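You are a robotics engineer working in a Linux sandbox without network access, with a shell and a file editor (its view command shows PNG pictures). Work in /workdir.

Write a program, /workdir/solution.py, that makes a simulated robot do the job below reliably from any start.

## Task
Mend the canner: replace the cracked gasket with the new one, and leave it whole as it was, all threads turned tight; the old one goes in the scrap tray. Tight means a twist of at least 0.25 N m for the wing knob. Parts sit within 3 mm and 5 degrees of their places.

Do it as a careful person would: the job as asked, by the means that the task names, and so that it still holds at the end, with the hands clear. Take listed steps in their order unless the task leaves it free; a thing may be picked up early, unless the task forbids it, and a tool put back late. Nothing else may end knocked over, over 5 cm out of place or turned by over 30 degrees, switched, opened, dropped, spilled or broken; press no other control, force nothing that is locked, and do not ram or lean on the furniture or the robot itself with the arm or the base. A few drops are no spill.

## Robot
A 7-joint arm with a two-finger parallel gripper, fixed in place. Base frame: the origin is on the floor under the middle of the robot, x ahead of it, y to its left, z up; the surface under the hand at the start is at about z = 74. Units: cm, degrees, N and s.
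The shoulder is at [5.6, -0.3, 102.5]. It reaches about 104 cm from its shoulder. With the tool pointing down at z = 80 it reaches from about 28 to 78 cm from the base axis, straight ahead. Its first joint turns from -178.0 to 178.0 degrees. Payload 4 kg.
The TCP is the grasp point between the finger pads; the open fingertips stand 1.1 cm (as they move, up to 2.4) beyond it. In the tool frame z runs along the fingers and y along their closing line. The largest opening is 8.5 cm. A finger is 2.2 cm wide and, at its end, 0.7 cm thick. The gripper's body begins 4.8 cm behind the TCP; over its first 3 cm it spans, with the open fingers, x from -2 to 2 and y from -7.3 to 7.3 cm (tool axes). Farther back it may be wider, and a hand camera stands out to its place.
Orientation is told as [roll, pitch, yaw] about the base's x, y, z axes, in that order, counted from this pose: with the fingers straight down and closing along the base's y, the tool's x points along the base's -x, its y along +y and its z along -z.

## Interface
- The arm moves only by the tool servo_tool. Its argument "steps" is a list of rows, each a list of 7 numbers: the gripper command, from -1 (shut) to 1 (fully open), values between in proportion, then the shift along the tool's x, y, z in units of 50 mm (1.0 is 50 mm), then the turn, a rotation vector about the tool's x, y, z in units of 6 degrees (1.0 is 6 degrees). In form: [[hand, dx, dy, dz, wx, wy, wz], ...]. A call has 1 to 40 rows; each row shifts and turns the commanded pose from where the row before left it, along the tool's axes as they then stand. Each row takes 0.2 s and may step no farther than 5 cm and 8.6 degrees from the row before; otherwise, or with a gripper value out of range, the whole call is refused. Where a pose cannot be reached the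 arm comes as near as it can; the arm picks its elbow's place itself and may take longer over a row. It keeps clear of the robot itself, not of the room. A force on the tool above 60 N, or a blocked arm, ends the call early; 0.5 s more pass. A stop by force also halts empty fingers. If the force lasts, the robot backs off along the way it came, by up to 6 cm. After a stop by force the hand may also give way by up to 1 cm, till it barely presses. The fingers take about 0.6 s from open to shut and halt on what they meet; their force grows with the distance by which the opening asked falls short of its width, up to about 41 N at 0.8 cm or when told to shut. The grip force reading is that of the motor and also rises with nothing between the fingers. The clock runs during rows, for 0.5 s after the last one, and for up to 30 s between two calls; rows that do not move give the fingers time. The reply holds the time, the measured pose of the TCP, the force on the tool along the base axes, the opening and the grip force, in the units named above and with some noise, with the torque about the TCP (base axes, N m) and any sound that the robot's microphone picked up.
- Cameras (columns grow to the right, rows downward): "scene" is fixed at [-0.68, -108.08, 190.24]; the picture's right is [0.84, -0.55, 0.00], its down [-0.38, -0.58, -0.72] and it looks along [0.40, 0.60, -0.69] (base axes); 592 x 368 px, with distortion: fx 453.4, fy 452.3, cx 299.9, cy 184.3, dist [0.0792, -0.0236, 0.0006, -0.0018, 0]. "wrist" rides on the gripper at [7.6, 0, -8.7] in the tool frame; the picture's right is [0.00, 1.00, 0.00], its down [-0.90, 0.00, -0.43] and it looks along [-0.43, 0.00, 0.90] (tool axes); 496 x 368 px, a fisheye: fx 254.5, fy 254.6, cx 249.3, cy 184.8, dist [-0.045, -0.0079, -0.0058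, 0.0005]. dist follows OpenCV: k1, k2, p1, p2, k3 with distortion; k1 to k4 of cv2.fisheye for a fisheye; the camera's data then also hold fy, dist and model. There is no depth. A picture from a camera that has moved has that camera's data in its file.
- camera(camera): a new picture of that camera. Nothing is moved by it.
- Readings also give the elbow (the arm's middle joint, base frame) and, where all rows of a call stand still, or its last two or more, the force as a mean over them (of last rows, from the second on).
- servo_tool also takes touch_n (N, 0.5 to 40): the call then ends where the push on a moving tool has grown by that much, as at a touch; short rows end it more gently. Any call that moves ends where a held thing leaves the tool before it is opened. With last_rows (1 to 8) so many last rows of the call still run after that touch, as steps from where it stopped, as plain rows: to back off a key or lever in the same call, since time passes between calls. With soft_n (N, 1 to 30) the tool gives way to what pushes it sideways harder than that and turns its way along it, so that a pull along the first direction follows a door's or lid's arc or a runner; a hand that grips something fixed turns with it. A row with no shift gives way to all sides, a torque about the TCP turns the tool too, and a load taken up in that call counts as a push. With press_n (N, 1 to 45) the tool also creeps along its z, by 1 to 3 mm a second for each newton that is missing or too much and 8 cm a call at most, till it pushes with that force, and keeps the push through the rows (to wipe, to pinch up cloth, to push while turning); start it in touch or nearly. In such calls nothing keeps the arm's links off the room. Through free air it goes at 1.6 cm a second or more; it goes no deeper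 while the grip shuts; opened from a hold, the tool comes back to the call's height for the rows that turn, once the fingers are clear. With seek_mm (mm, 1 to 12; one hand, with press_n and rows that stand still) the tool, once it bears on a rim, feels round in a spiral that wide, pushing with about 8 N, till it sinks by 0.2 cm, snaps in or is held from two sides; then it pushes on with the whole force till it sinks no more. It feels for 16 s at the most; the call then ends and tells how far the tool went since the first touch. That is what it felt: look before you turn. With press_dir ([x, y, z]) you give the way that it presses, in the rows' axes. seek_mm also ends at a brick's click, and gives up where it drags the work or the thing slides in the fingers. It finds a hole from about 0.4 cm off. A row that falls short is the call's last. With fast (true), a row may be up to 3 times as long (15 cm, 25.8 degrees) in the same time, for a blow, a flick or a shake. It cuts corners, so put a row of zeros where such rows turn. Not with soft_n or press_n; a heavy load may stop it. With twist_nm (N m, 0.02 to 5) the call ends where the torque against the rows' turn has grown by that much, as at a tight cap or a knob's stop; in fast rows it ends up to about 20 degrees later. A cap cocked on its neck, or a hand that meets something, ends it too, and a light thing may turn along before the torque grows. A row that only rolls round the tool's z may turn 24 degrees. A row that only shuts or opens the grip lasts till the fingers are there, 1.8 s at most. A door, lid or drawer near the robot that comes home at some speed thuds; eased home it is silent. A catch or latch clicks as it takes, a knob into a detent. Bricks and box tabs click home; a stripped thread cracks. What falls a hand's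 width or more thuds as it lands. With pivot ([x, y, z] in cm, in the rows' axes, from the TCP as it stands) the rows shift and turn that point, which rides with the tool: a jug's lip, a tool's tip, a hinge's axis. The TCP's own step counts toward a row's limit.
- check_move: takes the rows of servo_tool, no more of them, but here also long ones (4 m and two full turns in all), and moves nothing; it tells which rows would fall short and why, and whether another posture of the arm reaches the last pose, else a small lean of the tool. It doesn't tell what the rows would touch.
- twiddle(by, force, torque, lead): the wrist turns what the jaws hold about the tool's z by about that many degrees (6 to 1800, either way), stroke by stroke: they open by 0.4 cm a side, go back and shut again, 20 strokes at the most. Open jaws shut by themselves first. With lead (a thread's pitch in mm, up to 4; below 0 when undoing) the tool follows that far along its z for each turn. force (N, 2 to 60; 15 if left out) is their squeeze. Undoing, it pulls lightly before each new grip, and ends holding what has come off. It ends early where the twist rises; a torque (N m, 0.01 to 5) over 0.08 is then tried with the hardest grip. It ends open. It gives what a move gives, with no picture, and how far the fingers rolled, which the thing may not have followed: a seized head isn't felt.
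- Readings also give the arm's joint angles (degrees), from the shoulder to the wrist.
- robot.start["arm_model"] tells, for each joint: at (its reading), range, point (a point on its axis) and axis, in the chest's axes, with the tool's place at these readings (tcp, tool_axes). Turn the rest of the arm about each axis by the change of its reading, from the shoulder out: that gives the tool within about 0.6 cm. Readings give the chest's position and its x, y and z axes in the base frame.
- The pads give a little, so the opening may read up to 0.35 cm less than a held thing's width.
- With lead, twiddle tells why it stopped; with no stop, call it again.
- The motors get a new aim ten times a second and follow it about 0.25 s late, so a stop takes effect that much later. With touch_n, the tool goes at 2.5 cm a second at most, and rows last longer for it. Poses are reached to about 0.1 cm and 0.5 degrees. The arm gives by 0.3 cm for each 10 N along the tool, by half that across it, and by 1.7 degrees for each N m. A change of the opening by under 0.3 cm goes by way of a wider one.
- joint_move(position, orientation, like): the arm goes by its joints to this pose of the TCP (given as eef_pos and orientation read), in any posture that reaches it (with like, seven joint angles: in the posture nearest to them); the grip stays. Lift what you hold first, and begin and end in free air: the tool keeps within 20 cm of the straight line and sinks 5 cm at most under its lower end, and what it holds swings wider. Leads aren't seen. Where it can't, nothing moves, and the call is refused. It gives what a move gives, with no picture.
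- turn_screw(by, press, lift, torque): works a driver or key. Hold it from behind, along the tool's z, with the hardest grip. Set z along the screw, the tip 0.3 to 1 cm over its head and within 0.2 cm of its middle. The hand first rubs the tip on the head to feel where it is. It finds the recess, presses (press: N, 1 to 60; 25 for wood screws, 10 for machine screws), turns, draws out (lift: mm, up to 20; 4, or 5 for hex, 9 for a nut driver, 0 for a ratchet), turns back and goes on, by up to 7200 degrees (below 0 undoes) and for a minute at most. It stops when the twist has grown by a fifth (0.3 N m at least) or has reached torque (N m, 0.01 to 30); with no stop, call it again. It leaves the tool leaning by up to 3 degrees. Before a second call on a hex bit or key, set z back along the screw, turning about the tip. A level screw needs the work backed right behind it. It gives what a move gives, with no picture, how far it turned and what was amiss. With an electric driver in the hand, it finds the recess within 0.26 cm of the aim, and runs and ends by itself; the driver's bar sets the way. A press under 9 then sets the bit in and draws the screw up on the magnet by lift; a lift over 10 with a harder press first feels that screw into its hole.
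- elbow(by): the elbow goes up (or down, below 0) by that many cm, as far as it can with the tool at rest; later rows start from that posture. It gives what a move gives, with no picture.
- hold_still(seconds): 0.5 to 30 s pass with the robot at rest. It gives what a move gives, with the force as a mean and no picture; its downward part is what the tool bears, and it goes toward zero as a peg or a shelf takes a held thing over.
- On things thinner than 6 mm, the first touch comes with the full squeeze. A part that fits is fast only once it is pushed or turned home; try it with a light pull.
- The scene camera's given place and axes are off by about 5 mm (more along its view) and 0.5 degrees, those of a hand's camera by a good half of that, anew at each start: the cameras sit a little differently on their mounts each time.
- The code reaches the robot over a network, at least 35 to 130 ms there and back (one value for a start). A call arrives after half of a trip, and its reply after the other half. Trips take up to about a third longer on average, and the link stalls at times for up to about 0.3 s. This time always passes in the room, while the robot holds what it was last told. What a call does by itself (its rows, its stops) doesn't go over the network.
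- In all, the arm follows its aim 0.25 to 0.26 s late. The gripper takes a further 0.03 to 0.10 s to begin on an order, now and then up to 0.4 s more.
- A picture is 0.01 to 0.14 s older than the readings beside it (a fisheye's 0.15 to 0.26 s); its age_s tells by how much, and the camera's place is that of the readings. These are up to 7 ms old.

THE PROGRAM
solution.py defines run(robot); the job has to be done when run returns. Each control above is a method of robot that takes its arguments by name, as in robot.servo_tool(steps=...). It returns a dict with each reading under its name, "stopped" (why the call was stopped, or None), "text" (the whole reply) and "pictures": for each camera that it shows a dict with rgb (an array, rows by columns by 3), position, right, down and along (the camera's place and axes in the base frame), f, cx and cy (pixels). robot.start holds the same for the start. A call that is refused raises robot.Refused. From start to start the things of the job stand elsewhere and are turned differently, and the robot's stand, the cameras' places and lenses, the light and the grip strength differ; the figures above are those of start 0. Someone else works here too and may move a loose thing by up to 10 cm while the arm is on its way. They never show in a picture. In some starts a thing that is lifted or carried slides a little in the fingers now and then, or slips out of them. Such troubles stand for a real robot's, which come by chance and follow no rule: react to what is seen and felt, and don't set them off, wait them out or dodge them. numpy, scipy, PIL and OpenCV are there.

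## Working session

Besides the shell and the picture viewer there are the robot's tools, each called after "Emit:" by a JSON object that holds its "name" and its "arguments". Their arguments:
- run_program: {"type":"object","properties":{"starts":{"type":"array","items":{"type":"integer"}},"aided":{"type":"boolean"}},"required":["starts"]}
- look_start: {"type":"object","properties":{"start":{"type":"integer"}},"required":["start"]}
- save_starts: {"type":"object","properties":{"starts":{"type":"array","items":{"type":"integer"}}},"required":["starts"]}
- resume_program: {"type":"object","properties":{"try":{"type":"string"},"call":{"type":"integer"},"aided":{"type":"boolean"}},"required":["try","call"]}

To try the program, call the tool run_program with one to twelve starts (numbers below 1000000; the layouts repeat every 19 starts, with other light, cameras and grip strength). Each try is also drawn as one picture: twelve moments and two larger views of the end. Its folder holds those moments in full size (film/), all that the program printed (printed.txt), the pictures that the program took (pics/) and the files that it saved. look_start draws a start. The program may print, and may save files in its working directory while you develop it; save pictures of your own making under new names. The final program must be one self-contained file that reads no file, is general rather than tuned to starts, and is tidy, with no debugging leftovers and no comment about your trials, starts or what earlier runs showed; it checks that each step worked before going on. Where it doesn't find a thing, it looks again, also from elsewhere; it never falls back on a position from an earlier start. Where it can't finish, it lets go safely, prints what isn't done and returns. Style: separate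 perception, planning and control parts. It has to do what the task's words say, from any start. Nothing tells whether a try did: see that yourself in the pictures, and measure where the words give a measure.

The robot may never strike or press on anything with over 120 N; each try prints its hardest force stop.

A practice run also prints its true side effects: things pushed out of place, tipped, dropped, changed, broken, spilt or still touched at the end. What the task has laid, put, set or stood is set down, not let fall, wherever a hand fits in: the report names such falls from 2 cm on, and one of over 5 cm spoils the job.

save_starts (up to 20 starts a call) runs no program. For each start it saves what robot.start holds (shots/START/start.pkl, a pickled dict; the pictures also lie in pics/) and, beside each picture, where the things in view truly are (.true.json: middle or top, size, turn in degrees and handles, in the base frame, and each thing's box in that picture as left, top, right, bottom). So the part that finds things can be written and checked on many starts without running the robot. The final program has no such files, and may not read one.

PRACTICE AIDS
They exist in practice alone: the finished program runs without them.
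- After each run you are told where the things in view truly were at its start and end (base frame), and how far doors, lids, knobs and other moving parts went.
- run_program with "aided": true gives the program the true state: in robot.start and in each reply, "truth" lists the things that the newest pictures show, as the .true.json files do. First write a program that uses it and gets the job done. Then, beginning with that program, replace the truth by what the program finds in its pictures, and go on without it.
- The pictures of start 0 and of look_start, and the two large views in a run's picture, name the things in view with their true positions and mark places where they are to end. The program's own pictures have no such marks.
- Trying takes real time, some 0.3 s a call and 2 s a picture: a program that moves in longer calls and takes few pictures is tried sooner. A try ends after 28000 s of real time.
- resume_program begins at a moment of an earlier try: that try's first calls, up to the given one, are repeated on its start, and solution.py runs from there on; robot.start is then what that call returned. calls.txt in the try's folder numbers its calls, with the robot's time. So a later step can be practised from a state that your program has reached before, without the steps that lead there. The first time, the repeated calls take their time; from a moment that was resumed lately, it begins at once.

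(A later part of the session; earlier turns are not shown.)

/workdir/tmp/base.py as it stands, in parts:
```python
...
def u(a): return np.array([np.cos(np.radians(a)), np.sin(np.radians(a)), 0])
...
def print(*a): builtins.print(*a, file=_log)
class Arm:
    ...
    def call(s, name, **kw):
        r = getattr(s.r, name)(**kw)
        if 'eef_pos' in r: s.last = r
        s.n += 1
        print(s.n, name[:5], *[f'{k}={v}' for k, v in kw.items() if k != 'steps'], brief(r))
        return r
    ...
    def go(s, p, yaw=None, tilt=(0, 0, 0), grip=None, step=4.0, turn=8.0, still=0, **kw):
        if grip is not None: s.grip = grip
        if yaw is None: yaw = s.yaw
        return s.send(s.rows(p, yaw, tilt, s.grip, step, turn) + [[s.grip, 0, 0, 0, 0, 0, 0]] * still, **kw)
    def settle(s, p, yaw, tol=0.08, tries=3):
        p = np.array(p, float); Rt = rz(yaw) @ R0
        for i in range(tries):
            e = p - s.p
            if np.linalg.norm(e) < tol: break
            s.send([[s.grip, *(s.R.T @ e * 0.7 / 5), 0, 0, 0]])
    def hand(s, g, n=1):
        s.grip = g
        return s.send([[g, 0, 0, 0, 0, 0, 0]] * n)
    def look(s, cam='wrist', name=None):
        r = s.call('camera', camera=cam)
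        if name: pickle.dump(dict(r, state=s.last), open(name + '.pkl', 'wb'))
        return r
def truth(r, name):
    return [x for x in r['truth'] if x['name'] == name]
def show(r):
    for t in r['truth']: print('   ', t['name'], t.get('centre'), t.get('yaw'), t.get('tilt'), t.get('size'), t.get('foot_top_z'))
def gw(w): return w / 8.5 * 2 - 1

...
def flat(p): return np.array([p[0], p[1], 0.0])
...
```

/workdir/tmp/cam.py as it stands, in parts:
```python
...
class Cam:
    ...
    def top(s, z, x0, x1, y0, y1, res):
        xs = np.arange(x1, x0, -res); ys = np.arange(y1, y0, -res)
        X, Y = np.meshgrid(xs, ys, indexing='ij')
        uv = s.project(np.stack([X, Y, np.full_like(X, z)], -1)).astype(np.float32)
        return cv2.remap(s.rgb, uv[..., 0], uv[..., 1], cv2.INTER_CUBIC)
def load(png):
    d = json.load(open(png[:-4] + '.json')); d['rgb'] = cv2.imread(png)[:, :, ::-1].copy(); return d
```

```bash
cd /workdir; ls; ls tmp runs runs/012_start3 runs/012_start3/pics; cat tmp/base.py
```

```text
pics
runs
shots
solution.py
start0
tmp
runs:
002_start0
003_start5
004_start0
005_start0
006_start0
007_start0
008_start20
008_start21
008_start22
008_start23
008_start25
008_start27
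008_start29
008_start30
008_start32
008_start34
008_start35
008_start37
009_start3
010_start3
011_start3
012_start3

runs/012_start3:
calls.txt
film
film.png
k1c.pkl
k1d.pkl
k1e.pkl
k2a.pkl
k2b.pkl
k2c.pkl
k2d.pkl
k2e.pkl
l0.pkl
l1.pkl
l2.pkl
l3.pkl
l4.pkl
log.txt
o0.pkl
o1.pkl
o2.pkl
pics
printed.txt
solution.py

runs/012_start3/pics:
164_wrist.json
164_wrist.png
172_wrist.json
172_wrist.png
174_wrist.json
174_wrist.png
180_wrist.json
180_wrist.png
198_wrist.json
198_wrist.png
207_wrist.json
207_wrist.png
214_wrist.json
214_wrist.png
217_wrist.json
217_wrist.png
219_scene.json
219_scene.png
221_wrist.json
221_wrist.png
226_wrist.json
226_wrist.png
228_wrist.json
228_wrist.png
233_wrist.json
233_wrist.png
238_wrist.json
238_wrist.png
241_wrist.json
241_wrist.png
244_wrist.json
244_wrist.png
246_wrist.json
246_wrist.png

tmp:
a.png
b.png
base.py
cam.py
m0.png
m1.png
m2.png
m3.png
mont.py
show.py
t1.py
import numpy as np, cv2, pickle, os, time
from scipy.spatial.transform import Rotation as Rot
R0 = np.diag([-1.0, 1.0, -1.0])
def rot_of(ori): return Rot.from_euler('xyz', ori, degrees=True).as_matrix() @ R0
def ori_of(R): return Rot.from_matrix(R @ R0.T).as_euler('xyz', degrees=True)
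def rz(a): return Rot.from_euler('z', a, degrees=True).as_matrix()
def ry(a): return Rot.from_euler('y', a, degrees=True).as_matrix()
def rx(a): return Rot.from_euler('x', a, degrees=True).as_matrix()
def az(p): return np.degrees(np.arctan2(p[1], p[0] - 6))
def wrap(a, m=360): return (a + m / 2) % m - m / 2
def u(a): return np.array([np.cos(np.radians(a)), np.sin(np.radians(a)), 0])
Z = np.array([0, 0, 1.0])
def brief(r):
    skip = ('text', 'truth', 'pictures', 'chest position', 'chest axes', 'elbow', "joints allow a turn about the tool's z of")
    ab = {'clock':'t','eef_pos':'p','orientation':'o','wrist_force':'F','mean force':'mF','ft_torque':'T','opening':'w','finger_force':'g'}
    return ' '.join(f'{ab.get(k,k)}={str(v).replace(", ",",")[:70]}' for k, v in r.items() if k not in skip + ('joint angles', 'stops so far', 'taken') and not k.startswith('stopped in') and v is not None)
import builtins
_log = open('log.txt', 'w', buffering=1)
def print(*a): builtins.print(*a, file=_log)
class Arm:
    def __init__(s, robot):
        s.r = robot; s.last = robot.start; s.grip = 1.0; s.n = 0
        if 'eef_pos' not in s.last: s.last = robot.hold_still(seconds=0.5)
        s.sync()
    def sync(s):
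        s.cp = s.p; s.cR = s.R
    def call(s, name, **kw):
        r = getattr(s.r, name)(**kw)
        if 'eef_pos' in r: s.last = r
        s.n += 1
        print(s.n, name[:5], *[f'{k}={v}' for k, v in kw.items() if k != 'steps'], brief(r))
        return r
    @property
    def p(s): return np.array(s.last['eef_pos'], float)
    @property
    def R(s): return rot_of(s.last['orientation'])
    @property
    def yaw(s):
        g = s.last['joint angles'][6] + 180 + az(s.p)
        M = s.cR @ R0.T
        y = np.degrees(np.arctan2(M[1, 0] - M[0, 1], M[0, 0] + M[1, 1]))
        return g + wrap(y - g)
    def send(s, rows, **kw):
        for i in range(0, len(rows), 40):
            part = [[float(x) for x in r] for r in rows[i:i + 40]]
            s.call('servo_tool', steps=part, **kw)
            if s.last['stopped']:
                s.sync(); break
            for r in part:
                s.cp = s.cp + s.cR @ np.array(r[1:4]) * 5
                s.cR = s.cR @ Rot.from_rotvec(np.array(r[4:]) * 6, degrees=True).as_matrix()
            if 'press_n' in kw or 'soft_n' in kw: s.sync()
        return s.last
    def rows(s, p1, yaw1, tilt1, grip, step=4.0, turn=8.0):
        p, R, yaw = s.cp, s.cR, s.yaw; out = []
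        t0 = Rot.from_matrix(R @ (rz(yaw) @ R0).T).as_rotvec(degrees=True)
        t1 = np.array(tilt1, float); p1 = np.array(p1, float)
        n = max(1, int(np.ceil(max(np.linalg.norm(p1 - p) / step, np.hypot(yaw1 - yaw, np.linalg.norm(t1 - t0)) / turn))))
        for i in range(1, n + 1):
            f = i / n
            Rn = Rot.from_rotvec(t0 + f * (t1 - t0), degrees=True).as_matrix() @ rz(yaw + f * (yaw1 - yaw)) @ R0
            out.append([grip, *(R.T @ (p1 - p) / n / 5), *(Rot.from_matrix(R.T @ Rn).as_rotvec(degrees=True) / 6)])
            R = Rn
        return out
    def go(s, p, yaw=None, tilt=(0, 0, 0), grip=None, step=4.0, turn=8.0, still=0, **kw):
        if grip is not None: s.grip = grip
        if yaw is None: yaw = s.yaw
        return s.send(s.rows(p, yaw, tilt, s.grip, step, turn) + [[s.grip, 0, 0, 0, 0, 0, 0]] * still, **kw)
    def settle(s, p, yaw, tol=0.08, tries=3):
        p = np.array(p, float); Rt = rz(yaw) @ R0
        for i in range(tries):
            e = p - s.p
            if np.linalg.norm(e) < tol: break
            s.send([[s.grip, *(s.R.T @ e * 0.7 / 5), 0, 0, 0]])
    def hand(s, g, n=1):
        s.grip = g
        return s.send([[g, 0, 0, 0, 0, 0, 0]] * n)
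    def look(s, cam='wrist', name=None):
        r = s.call('camera', camera=cam)
        if name: pickle.dump(dict(r, state=s.last), open(name + '.pkl', 'wb'))
        return r
def truth(r, name):
    return [x for x in r['truth'] if x['name'] == name]
def show(r):
    for t in r['truth']: print('   ', t['name'], t.get('centre'), t.get('yaw'), t.get('tilt'), t.get('size'), t.get('foot_top_z'))
def gw(w): return w / 8.5 * 2 - 1

def near(r, p):
    return min(truth(r, 'wing knob'), key=lambda t: np.linalg.norm(np.array(t['centre'])[:2] - p[:2]))
def pk(r, p):
    t = near(r, p); print('      knob', t['centre'], t['yaw'], t['tilt'], t['foot_top_z'], 'pot', truth(r, 'canner pot')[0]['centre'], truth(r, 'canner pot')[0]['yaw'])
def shifts(a, pts):
    R = a.cR; p = a.cp; rows = []
    for q in pts:
        rows.append([a.grip, *map(float, R.T @ (q - p) / 5), 0, 0, 0]); p = q
    return rows
def roll(a, deg, per=24):
    n = int(np.ceil(abs(deg) / per))
    return [[a.grip, 0, 0, 0, 0, 0, -deg / n / 6]] * n

def orbit(ang, yaw, d, hx=1.1, hy=0.75):
    """finger centre for which the nearest point of the finger lies at d in direction ang; ang runs with the arc length"""
    pts = []
    for k in range(4):
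        c = np.array([hx * (1, -1, -1, 1)[k], hy * (1, 1, -1, -1)[k], 0])
        pts += [c + d * u(90 * k + t) for t in np.linspace(0, 90, 10)]
    pts = np.array(pts) @ rz(yaw).T
    an = np.degrees(np.arctan2(pts[:, 1], pts[:, 0]))
    r = np.interp(ang, an, np.hypot(pts[:, 0], pts[:, 1]), period=360)
    return r * u(ang)

def flat(p): return np.array([p[0], p[1], 0.0])
def pick_yaw(want, period, lo, hi, p):
    """want modulo period, as near as can be to the middle of lo..hi (relative to azimuth)"""
    mid = az(p) + (lo + hi) / 2
    return mid + wrap(want - mid, period)
def spin(a, kp, y, ang, z, turns, d=1.55, per=12):
    n = int(round(abs(turns) * per)); sg = np.sign(turns)
    pts = [kp + (z + 0.15 * turns * i / n) * Z + orbit(ang + 360 * turns * i / n, y, d) for i in range(1, n + 1)]
    a.send(shifts(a, pts))
def knob_off(a, k, park, tag, probe):
    kp = flat(k['centre']); y = pick_yaw(k['yaw'], 180, 30, 210, kp)
    a.go(kp + 102 * Z, y, grip=gw(3.8))
    a.go(kp + 96 * Z, y); a.settle(kp + 96 * Z, y); a.look(name=tag + 'a')
    a.go(kp + 92.3 * Z, y, step=1)
    a.hand(-1)
    a.send(roll(a, 90, 15)); pk(a.last, kp)
    a.hand(gw(3.6))
    a.go(kp + 96 * Z); a.grip = -1
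    a.send(roll(a, -90))
    kp = flat(near(a.last, kp)['centre'])
    ang = y + 67 + 110; z = 93.9
    a.go(kp + 96.0 * Z + orbit(ang, y, 1.55))
    a.go(kp + z * Z + orbit(ang, y, 1.55), step=1)
    turns = 5.75 - (67 - 36) / 360
    spin(a, kp, y, ang, z, turns); pk(a.last, kp)
    a.go(a.cp + 2.5 * Z)
    k = near(a.last, kp); kp = flat(k['centre']); y = pick_yaw(k['yaw'], 180, 10, 190, kp)
    a.go(kp + 97 * Z, y, grip=gw(3.8)); a.settle(kp + 97 * Z, y); a.look(name=tag + 'b')
    z = k['centre'][2] + 1.25
    a.go(kp + z * Z, y, step=1); a.settle(kp + z * Z, y, tries=1)
    a.hand(-1)
    if probe:
        for i in range(6):
            a.go(a.cp + 0.4 * Z, step=0.2, still=2); pk(a.last, kp)
            a.go(a.cp - 0.38 * Z, step=0.2)
            a.send(roll(a, 40, 20)); pk(a.last, kp)
    else:
        a.go(a.cp + 0.2 * Z); a.send(roll(a, 160, 20)); pk(a.last, kp)
    a.go(a.cp + 0.5 * Z, step=0.2, still=2); pk(a.last, kp)
    if a.last['mean force'][2] < -3: raise ValueError
    park_knob(a, kp, park, tag)
def park_knob(a, kp, park, tag):
    a.go(a.cp + 3.5 * Z, step=1.5); a.look(name=tag + 'c')
    y = 270
    a.go(kp + 104 * Z)
    a.go(park + 104 * Z, y)
    a.go(park + 78.5 * Z, y)
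    a.go(park + 76 * Z, y, step=0.4, touch_n=2); pk(a.last, park)
    a.hand(gw(3.8))
    a.go(park + 81 * Z); a.look(name=tag + 'd'); pk(a.last, park)
    a.go(park + 88 * Z, grip=1, still=1); a.look(name=tag + 'e')
    a.go(park + 104 * Z)
```

```bash
cd /workdir; cat tmp/cam.py tmp/show.py; diff tmp/base.py solution.py; nproc; free -g
```

```text
import numpy as np, cv2, json, pickle
class Cam:
    def __init__(s, pic):
        s.rgb = np.asarray(pic['rgb']); s.pos = np.array(pic['position'], float)
        M = np.array([pic['right'], pic['down'], pic['along']], float)
        U, _, V = np.linalg.svd(M); s.M = U @ V
        s.f = np.array([pic['f'], pic.get('fy', pic['f'])]); s.c = np.array([pic['cx'], pic['cy']])
        s.k = np.array(pic.get('dist', np.zeros(5)), float); s.fish = pic.get('model') == 'fisheye'
    def project(s, P):
        q = (np.asarray(P, float) - s.pos) @ s.M.T
        k = s.k
        if s.fish:
            r = np.hypot(q[..., 0], q[..., 1]) + 1e-9; t = np.arctan2(r, q[..., 2]); t2 = t * t
            d = t * (1 + t2 * (k[0] + t2 * (k[1] + t2 * (k[2] + t2 * k[3]))))
            xy = q[..., :2] * (d / r)[..., None]; bad = t > 1.25
        else:
            z = np.maximum(q[..., 2], 1e-3); x, y = q[..., 0] / z, q[..., 1] / z; r2 = x * x + y * y
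            g = 1 + r2 * (k[0] + r2 * (k[1] + r2 * k[4]))
            xy = np.stack([x * g + 2 * k[2] * x * y + k[3] * (r2 + 2 * x * x), y * g + k[2] * (r2 + 2 * y * y) + 2 * k[3] * x * y], -1); bad = r2 > 1.2
        uv = xy * s.f + s.c
        uv[bad] = -1e4
        return uv
    def top(s, z, x0, x1, y0, y1, res):
        xs = np.arange(x1, x0, -res); ys = np.arange(y1, y0, -res)
        X, Y = np.meshgrid(xs, ys, indexing='ij')
        uv = s.project(np.stack([X, Y, np.full_like(X, z)], -1)).astype(np.float32)
        return cv2.remap(s.rgb, uv[..., 0], uv[..., 1], cv2.INTER_CUBIC)
def load(png):
    d = json.load(open(png[:-4] + '.json')); d['rgb'] = cv2.imread(png)[:, :, ::-1].copy(); return d
import sys, cv2, numpy as np
# usage: show.py out cols scale files...
out, cols, sc = sys.argv[1], int(sys.argv[2]), float(sys.argv[3])
ims=[]
for f in sys.argv[4:]:
    rot = f.endswith('@')
    im=cv2.imread(f.rstrip('@'))
    if rot: im=im[::-1,::-1].copy()
    im=cv2.resize(im,None,fx=sc,fy=sc,interpolation=cv2.INTER_CUBIC)
    cv2.putText(im,f.split('/')[-1],(3,14),0,0.5,(0,255,255),1)
    ims.append(im)
h=max(i.shape[0] for i in ims); w=max(i.shape[1] for i in ims)
ims=[cv2.copyMakeBorder(i,0,h-i.shape[0],0,w-i.shape[1],0) for i in ims]
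while len(ims)%cols: ims.append(ims[0]*0)
cv2.imwrite(out,np.vstack([np.hstack(ims[i:i+cols]) for i in range(0,len(ims),cols)]))
163a164,190
> def run(robot):
>     a = Arm(robot); a.grip = -1
>     kp = np.array([44.4, -6.7, 0])
>     ks = [near(robot.start, np.array([62.8, -21]))]
>     a.go(a.cp - 0.1 * Z); a.hand(gw(3.8)); a.go(kp + 97 * Z); a.send(roll(a, -180)); a.go(kp + 93.15 * Z, step=1); a.hand(-1)
>     a.go(a.cp + 0.2 * Z); a.send(roll(a, 120, 20)); pk(a.last, kp)
>     a.go(a.cp + 0.5 * Z, step=0.2, still=2); pk(a.last, kp)
>     if a.last['mean force'][2] < -3: return
>     park_knob(a, kp, np.array([33, -16, 0.]), 'k1')
>     knob_off(a, ks[0], np.array([33, -26, 0.]), 'k2', False)
>     r = a.look('scene'); show(r)
>     c = flat(truth(r, 'cracked gasket')[0]['centre']); yaw = truth(r, 'canner pot')[0]['yaw']
>     y = pick_yaw(yaw, 180, 90, 270, c)
>     a.go(c + 104 * Z, y, grip=gw(5), still=1); a.look(name='l0')
>     a.go(c + 98 * Z); a.go(c + 95.7 * Z, step=1); a.settle(c + 95.7 * Z, y); a.hand(-1)
>     a.look(name='l1')
>     a.go(c + 99 * Z, step=0.4, still=3); show(a.look(name='l2'))
>     a.go(c + 101 * Z)
>     L = np.array([62, 32, 0.])
>     a.go(L + 101 * Z, step=2.5)
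>     a.go(L + 83 * Z, step=2.5); show(a.look(name='l3'))
>     a.go(L + 80 * Z, step=0.3, touch_n=6); a.call('hold_still', seconds=0.5)
>     a.hand(gw(5)); a.go(L + 90 * Z, grip=1, still=1); show(a.look(name='l4'))
>     a.go(L + 104 * Z)
>     for i, yy in enumerate((90, 180)):
>         a.go(c + 102 * Z, yy, still=1); a.look(name=f'o{i}')
>     a.go(c + 96 * Z - 8 * u(0), 180, still=1); show(a.look(name='o2'))
2
               total        used        free      shared  buff/cache   available
Mem:               3           0           3           0           0           3
Swap:              0           0           0
```

```bash
cd /workdir; P=runs/012_start3/pics; python3 tmp/show.py tmp/a.png 2 1.5 $P/221_wrist.png $P/226_wrist.png $P/238_wrist.png $P/241_wrist.png $P/244_wrist.png $P/246_wrist.png; tail -32 runs/012_start3/log.txt | cut -c1-220; tail -5 runs/012_start3/calls.txt
```

```text
    wing knob [33.0, -16.1, 75.4] 90.0 0 [5.0, 2.4, 2.8] [74.0, 76.8]
    wing knob [33.0, -25.9, 75.4] 88.0 0 [5.0, 2.4, 2.8] [74.0, 76.8]
    cracked gasket [57.7, -8.7, 88.1] -38.0 0 [22.6, 22.6, 1.2] [87.5, 88.7]
    canner scrap None -97.0 None [26.2, 26.2] None
74 servo touch_n=6 stopped=stopped in row 9: the force on the tool changed by as much as was aske t=278.5 p=[61.94,32.02,81.04] o=[-0.1,0.0,142.1] F=[-0.5,-0.2,-5.8] T=[0.14,-0.16,0.05] w=2.22 g=31.8
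75 hold_ seconds=0.5 t=279.5 p=[61.95,32.01,81.05] o=[-0.1,0.0,142.1] F=[0.1,-0.2,-5.7] mF=[0.02,-0.04,-5.34] T=[0.18,-0.15,-0.02] w=2.22 g=31.6
76 servo t=280.5 p=[61.95,32.02,81.07] o=[-0.1,0.0,142.1] F=[0.4,0.2,0.3] mF=[-0.22,-0.12,-0.97] T=[-0.01,0.01,0.0] w=5.04 g=0.0
77 servo t=281.9 p=[62.21,31.94,90.12] o=[-0.1,0.0,142.1] F=[-0.2,-0.3,0.1] T=[0.0,0.0,0.01] w=8.52 g=0.1
78 camer camera=wrist 
    canner pot [58.6, -7.5, 82.3] -38.0 0 [28.8, 26.6, 16.6] [74.0, 90.6]
    gasket [38.9, 17.0, 74.6] -97.0 0 [22.6, 22.6, 1.2] [74.0, 75.2]
    canner lid [62.9, 33.2, 78.2] -38.0 0 [26.2, 26.7, 8.5] [74.0, 82.5]
    wing knob [34.0, -6.6, 75.4] 173.0 0 [5.0, 2.4, 2.8] [74.0, 76.8]
    wing knob [33.0, -16.1, 75.4] 90.0 0 [5.0, 2.4, 2.8] [74.0, 76.8]
    wing knob [33.0, -25.9, 75.4] 88.0 0 [5.0, 2.4, 2.8] [74.0, 76.8]
    cracked gasket [57.7, -8.7, 88.1] -38.0 0 [22.6, 22.6, 1.2] [87.5, 88.7]
    canner scrap None -97.0 None [26.2, 26.2] None
79 servo t=283.7 p=[62.45,32.14,103.94] o=[-0.2,0.0,142.1] F=[-0.1,0.5,0.4] T=[-0.05,0.01,0.0] w=8.52 g=0.1
80 servo t=286.9 p=[57.45,-8.73,102.12] o=[-0.2,-0.2,89.9] F=[0.6,-0.6,0.2] T=[-0.03,-0.02,0.0] w=8.52 g=0.0
81 camer camera=wrist 
82 servo t=290.1 p=[57.66,-8.81,102.07] o=[-0.1,0.1,179.7] F=[-0.7,-0.4,-0.3] T=[0.01,0.01,-0.01] w=8.52 g=0.1
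83 camer camera=wrist 
84 servo t=291.6 p=[49.54,-8.72,95.97] o=[0.0,0.2,179.7] F=[0.3,-0.5,0.1] T=[0.0,-0.02,-0.02] w=8.52 g=0.0
85 camer camera=wrist 
    canner pot [58.6, -7.5, 82.3] -38.0 0 [28.8, 26.6, 16.6] [74.0, 90.6]
    gasket [38.9, 17.0, 74.6] -97.0 0 [22.6, 22.6, 1.2] [74.0, 75.2]
    canner lid [62.9, 33.2, 78.2] -38.0 0 [26.2, 26.7, 8.5] [74.0, 82.5]
    wing knob [34.0, -6.6, 75.4] 173.0 0 [5.0, 2.4, 2.8] [74.0, 76.8]
    wing knob [33.0, -16.1, 75.4] 90.0 0 [5.0, 2.4, 2.8] [74.0, 76.8]
    wing knob [33.0, -25.9, 75.4] 88.0 0 [5.0, 2.4, 2.8] [74.0, 76.8]
    cracked gasket [57.7, -8.7, 88.1] -38.0 0 [22.6, 22.6, 1.2] [87.5, 88.7]
    canner scrap None -97.0 None [26.2, 26.2] None
204 286.9 s camera
205 290.1 s servo_tool
206 290.2 s camera
207 291.6 s servo_tool
208 291.6 s camera
```

View /workdir/tmp/a.png

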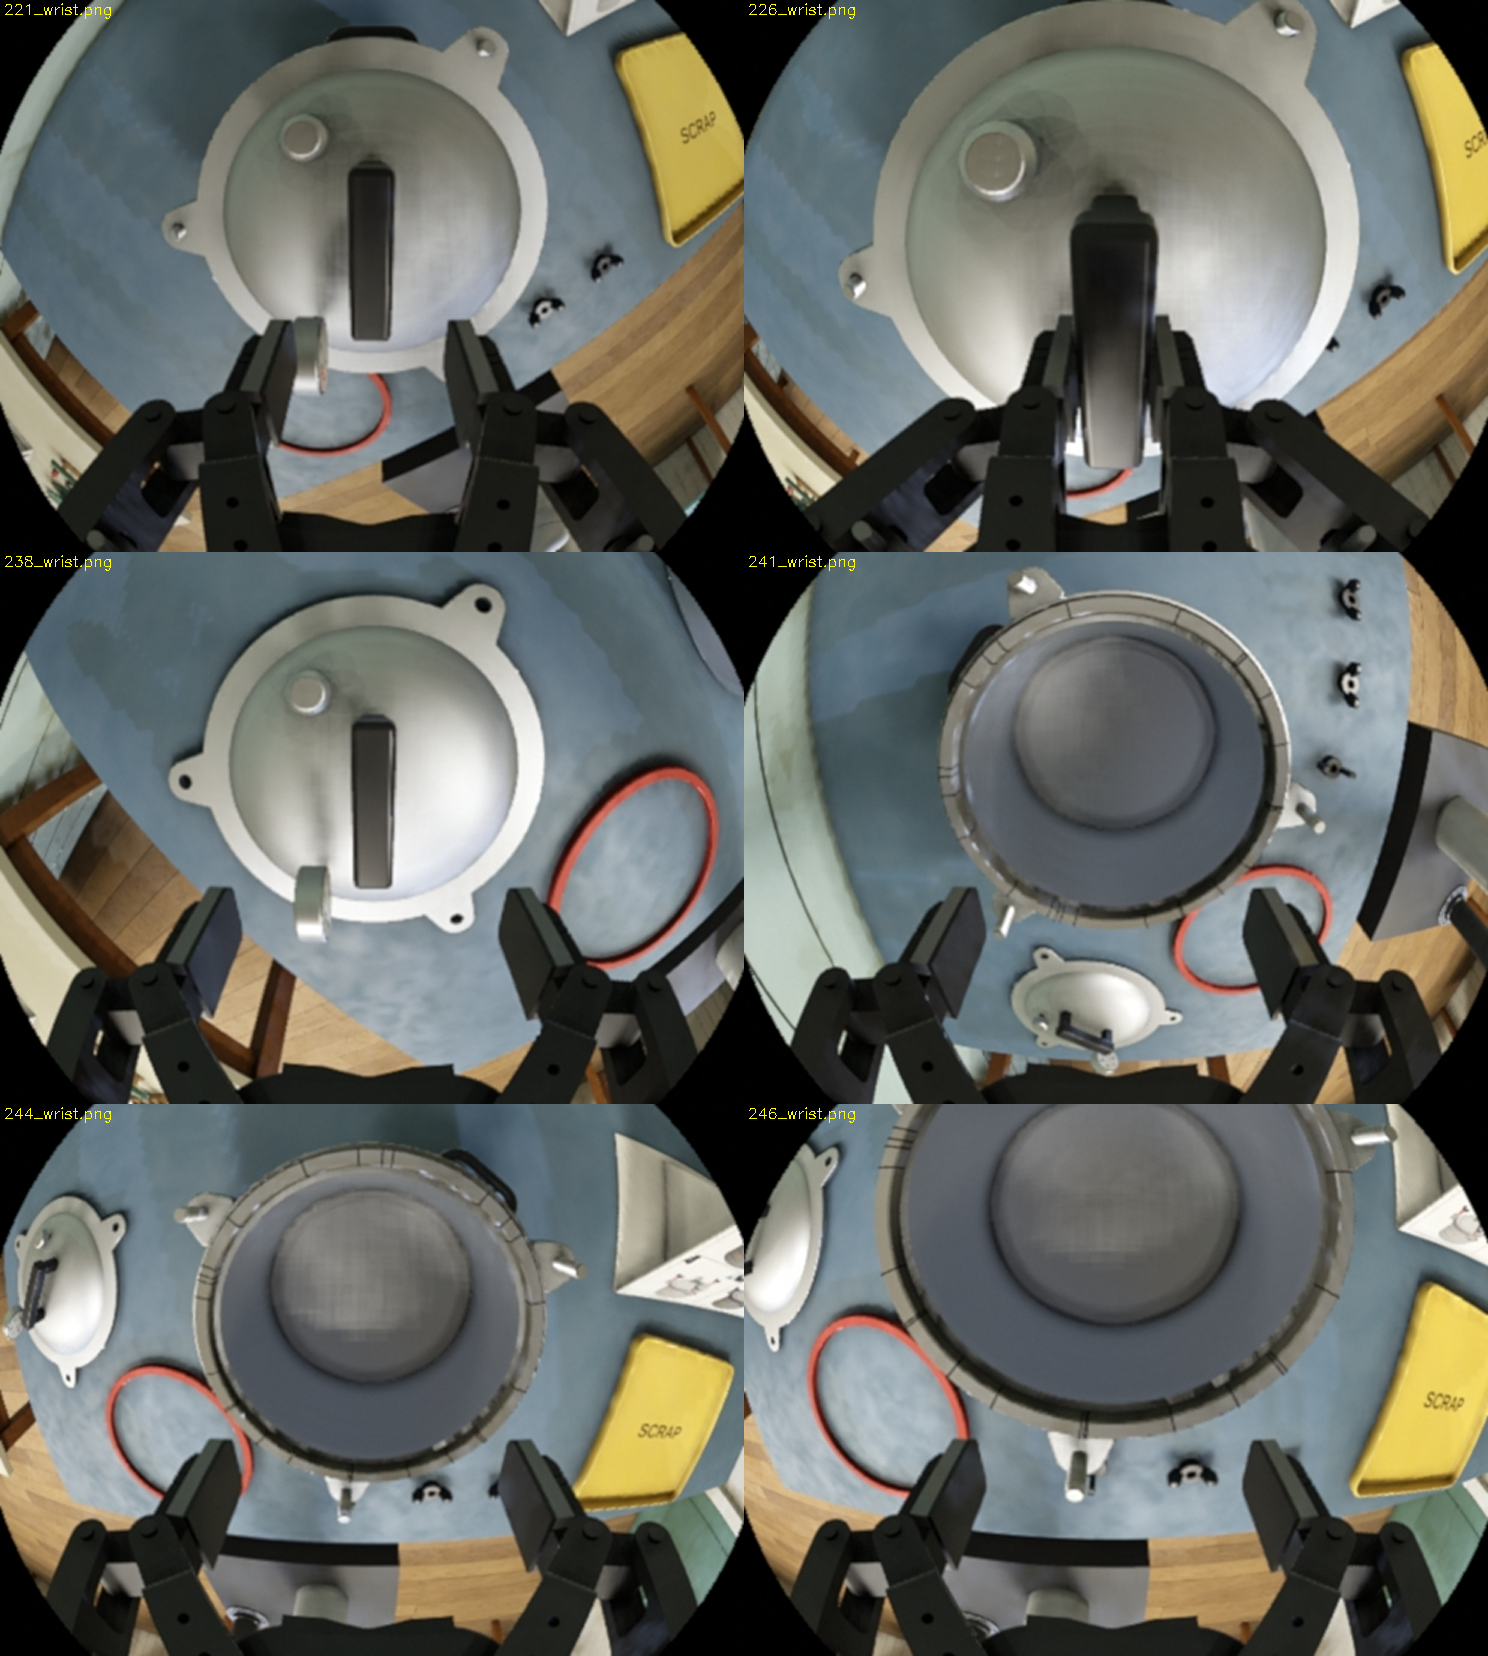

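```bash
cd /workdir; cat > tmp/t2.py <<'E'
import sys; sys.path.insert(0,'tmp')
from cam import *
ims=[]
for n in ['o0','o1','o2']:
    r=pickle.load(open(f'runs/012_start3/{n}.pkl','rb')); c=Cam(r['pictures']['wrist'])
    ims.append(c.top(88.7,57.7-17,57.7+17,-8.7-17,-8.7+17,0.05))
r=pickle.load(open(f'runs/012_start3/o2.pkl','rb')); c=Cam(r['pictures']['wrist'])
ims.append(cv2.resize(c.rgb[120:290,160:330],(680,680),interpolation=cv2.INTER_CUBIC))
cv2.imwrite('tmp/a.png',np.vstack([np.hstack(ims[:2]),np.hstack(ims[2:])])[:,:,::-1])
E
python3 tmp/t2.py; ls runs/003_start5/pics start0/pics; ls pics | head
```

```text
runs/003_start5/pics:
000_scene.json
000_scene.png
000_wrist.json
000_wrist.png
003_wrist.json
003_wrist.png
005_wrist.json
005_wrist.png
010_wrist.json
010_wrist.png
018_scene.json
018_scene.png
022_scene.json
022_scene.png
025_wrist.json
025_wrist.png
027_wrist.json
027_wrist.png
030_wrist.json
030_wrist.png
033_wrist.json
033_wrist.png

start0/pics:
000_scene.json
000_scene.png
000_wrist.json
000_wrist.png
```

View /workdir/tmp/a.png

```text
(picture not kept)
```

```bash
cd /workdir; cp tmp/base.py solution.py; cat >> solution.py <<'E'
def pg(r, name):
    t = truth(r, name)
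    if t: t = t[0]; print('      ', name, t['centre'], t['yaw'], t['tilt'], t['foot_top_z'])
def run(robot):
    a = Arm(robot); a.grip = 1
    c = np.array([57.7, -8.7, 0]); RG = 10.8
    # old gasket
    ang = 90.0; g = c + RG * u(ang); y = 180
    a.go(a.cp + 4 * Z)
    a.go(g + 98 * Z, y, grip=gw(3)); a.look(name='g0')
    a.go(g + 92 * Z, y); a.settle(g + 92 * Z, y)
    a.go(g + 90.0 * Z, step=0.5); a.hand(-1); a.look(name='g1'); pg(a.last, 'cracked gasket')
    a.go(g + 91 * Z, step=0.3, still=2); pg(a.last, 'cracked gasket')
    a.go(g + 98 * Z, step=1.5, still=3); pg(a.look(name='g2'), 'cracked gasket'); pg(a.look('scene', name='g2s'), 'cracked gasket')
    T = np.array([39.6, -51.9, 0]); g = T + RG * u(ang)
    a.go(g + 98 * Z, step=3, still=2); pg(a.look(name='g3'), 'cracked gasket')
    a.go(g + 79 * Z, step=3); pg(a.look(name='g4'), 'cracked gasket')
    a.go(g + 76 * Z, step=0.3, touch_n=3); pg(a.last, 'cracked gasket')
    a.hand(gw(2.2)); a.go(g + 90 * Z); pg(a.look(name='g5'), 'cracked gasket')
    # new gasket
    a.go(g + 102 * Z)
    N = np.array([38.9, 17.0, 0]); g = N + RG * u(ang)
    a.go(g + 102 * Z, grip=gw(3)); a.go(g + 86 * Z); a.look(name='n0')
    a.go(g + 78.5 * Z); a.settle(g + 78.5 * Z, y); a.go(g + 76.5 * Z, step=0.5); a.hand(-1); pg(a.look(name='n1'), 'gasket')
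    a.go(g + 80 * Z, step=0.7, still=3); pg(a.look(name='n2'), 'gasket')
    a.go(g + 97 * Z, step=3)
    g = c + RG * u(ang)
    a.go(g + 97 * Z, step=3); a.go(g + 94 * Z, step=1); a.settle(g + 94 * Z, y); pg(a.look(name='n3'), 'gasket'); a.look('scene', name='n3s')
    a.go(g + 91 * Z, step=0.7); a.settle(g + 91 * Z, y); pg(a.look(name='n4'), 'gasket')
    a.go(g + 89.4 * Z, step=0.2, touch_n=3); pg(a.last, 'gasket'); a.call('hold_still', seconds=0.5)
    a.hand(gw(2.5)); pg(a.last, 'gasket'); a.go(g + 96 * Z); pg(a.look(name='n5'), 'gasket')
    a.go(c + 104 * Z, grip=1, still=1); show(a.look(name='n6'))
    # lid
    L = flat(truth(a.last, 'canner lid')[0]['centre']) - 1.5 * u(52) if truth(a.last, 'canner lid') else np.array([62, 32, 0.])
    L = np.array([61.95, 32.01, 0]); y = 142.1
    a.go(L + 104 * Z, y, grip=gw(5)); a.go(L + 90 * Z); a.look(name='m0')
    a.go(L + 83 * Z); a.settle(L + 83 * Z, y); a.go(L + 81.05 * Z, step=0.7); a.hand(-1); pg(a.look(name='m1'), 'canner lid')
    a.go(L + 85 * Z, step=1); a.go(L + 101 * Z, step=3); a.go(c + 101 * Z, step=2.5); a.go(c + 98.5 * Z, step=0.7); a.settle(c + 98.5 * Z, y)
    pg(a.look(name='m2'), 'canner lid'); a.look('scene', name='m2s')
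    a.go(c + 95.2 * Z, step=0.2, touch_n=5); a.call('hold_still', seconds=0.5); pg(a.look(name='m3'), 'canner lid')
    a.hand(gw(5)); a.go(c + 104 * Z, still=1); show(a.look(name='m4'))
E
```

```text
(no output)
```

Emit:
{"name": "resume_program", "arguments": {"try": "012_start3", "call": 208, "aided": true}}

```text
start 3: the program ran to its end; ended at 373 s after 73 calls; force stops 0; side effects: none; picture: runs/013_start3/film.png
truly, at the start (base frame, cm): canner pot middle [73.6, -0.1, 82.3], turned -38.0 degrees; gasket middle [38.9, 17.0, 74.6], turned -97.0 degrees; canner lid middle [73.6, -0.1, 92.9], turned -38.0 degrees; wing knob middle [81.0, 9.2, 91.0], turned -38.0 degrees; wing knob middle [59.4, 0.7, 91.0], turned -38.0 degrees; wing knob middle [77.6, -13.8, 91.0], turned -38.0 degrees; cracked gasket middle [72.7, -1.3, 88.1], turned -38.0 degrees; canner scrap top [39.6, -51.9, 74.4], turned -97.0 degrees
truly, at the end (base frame, cm): canner pot middle [58.6, -7.5, 82.3], turned -38.0 degrees; gasket middle [57.7, -8.6, 88.1], turned -97.0 degrees; canner lid middle [58.7, -7.5, 92.9], turned -38.0 degrees; wing knob middle [34.0, -6.6, 75.4], turned 173.0 degrees; wing knob middle [33.0, -16.1, 75.4], turned 90.0 degrees; wing knob middle [33.0, -25.9, 75.4], turned 88.0 degrees; cracked gasket middle [39.8, -51.9, 75.0], turned -37.0 degrees; canner scrap top [39.6, -51.8, 74.4], turned -97.0 degrees
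```

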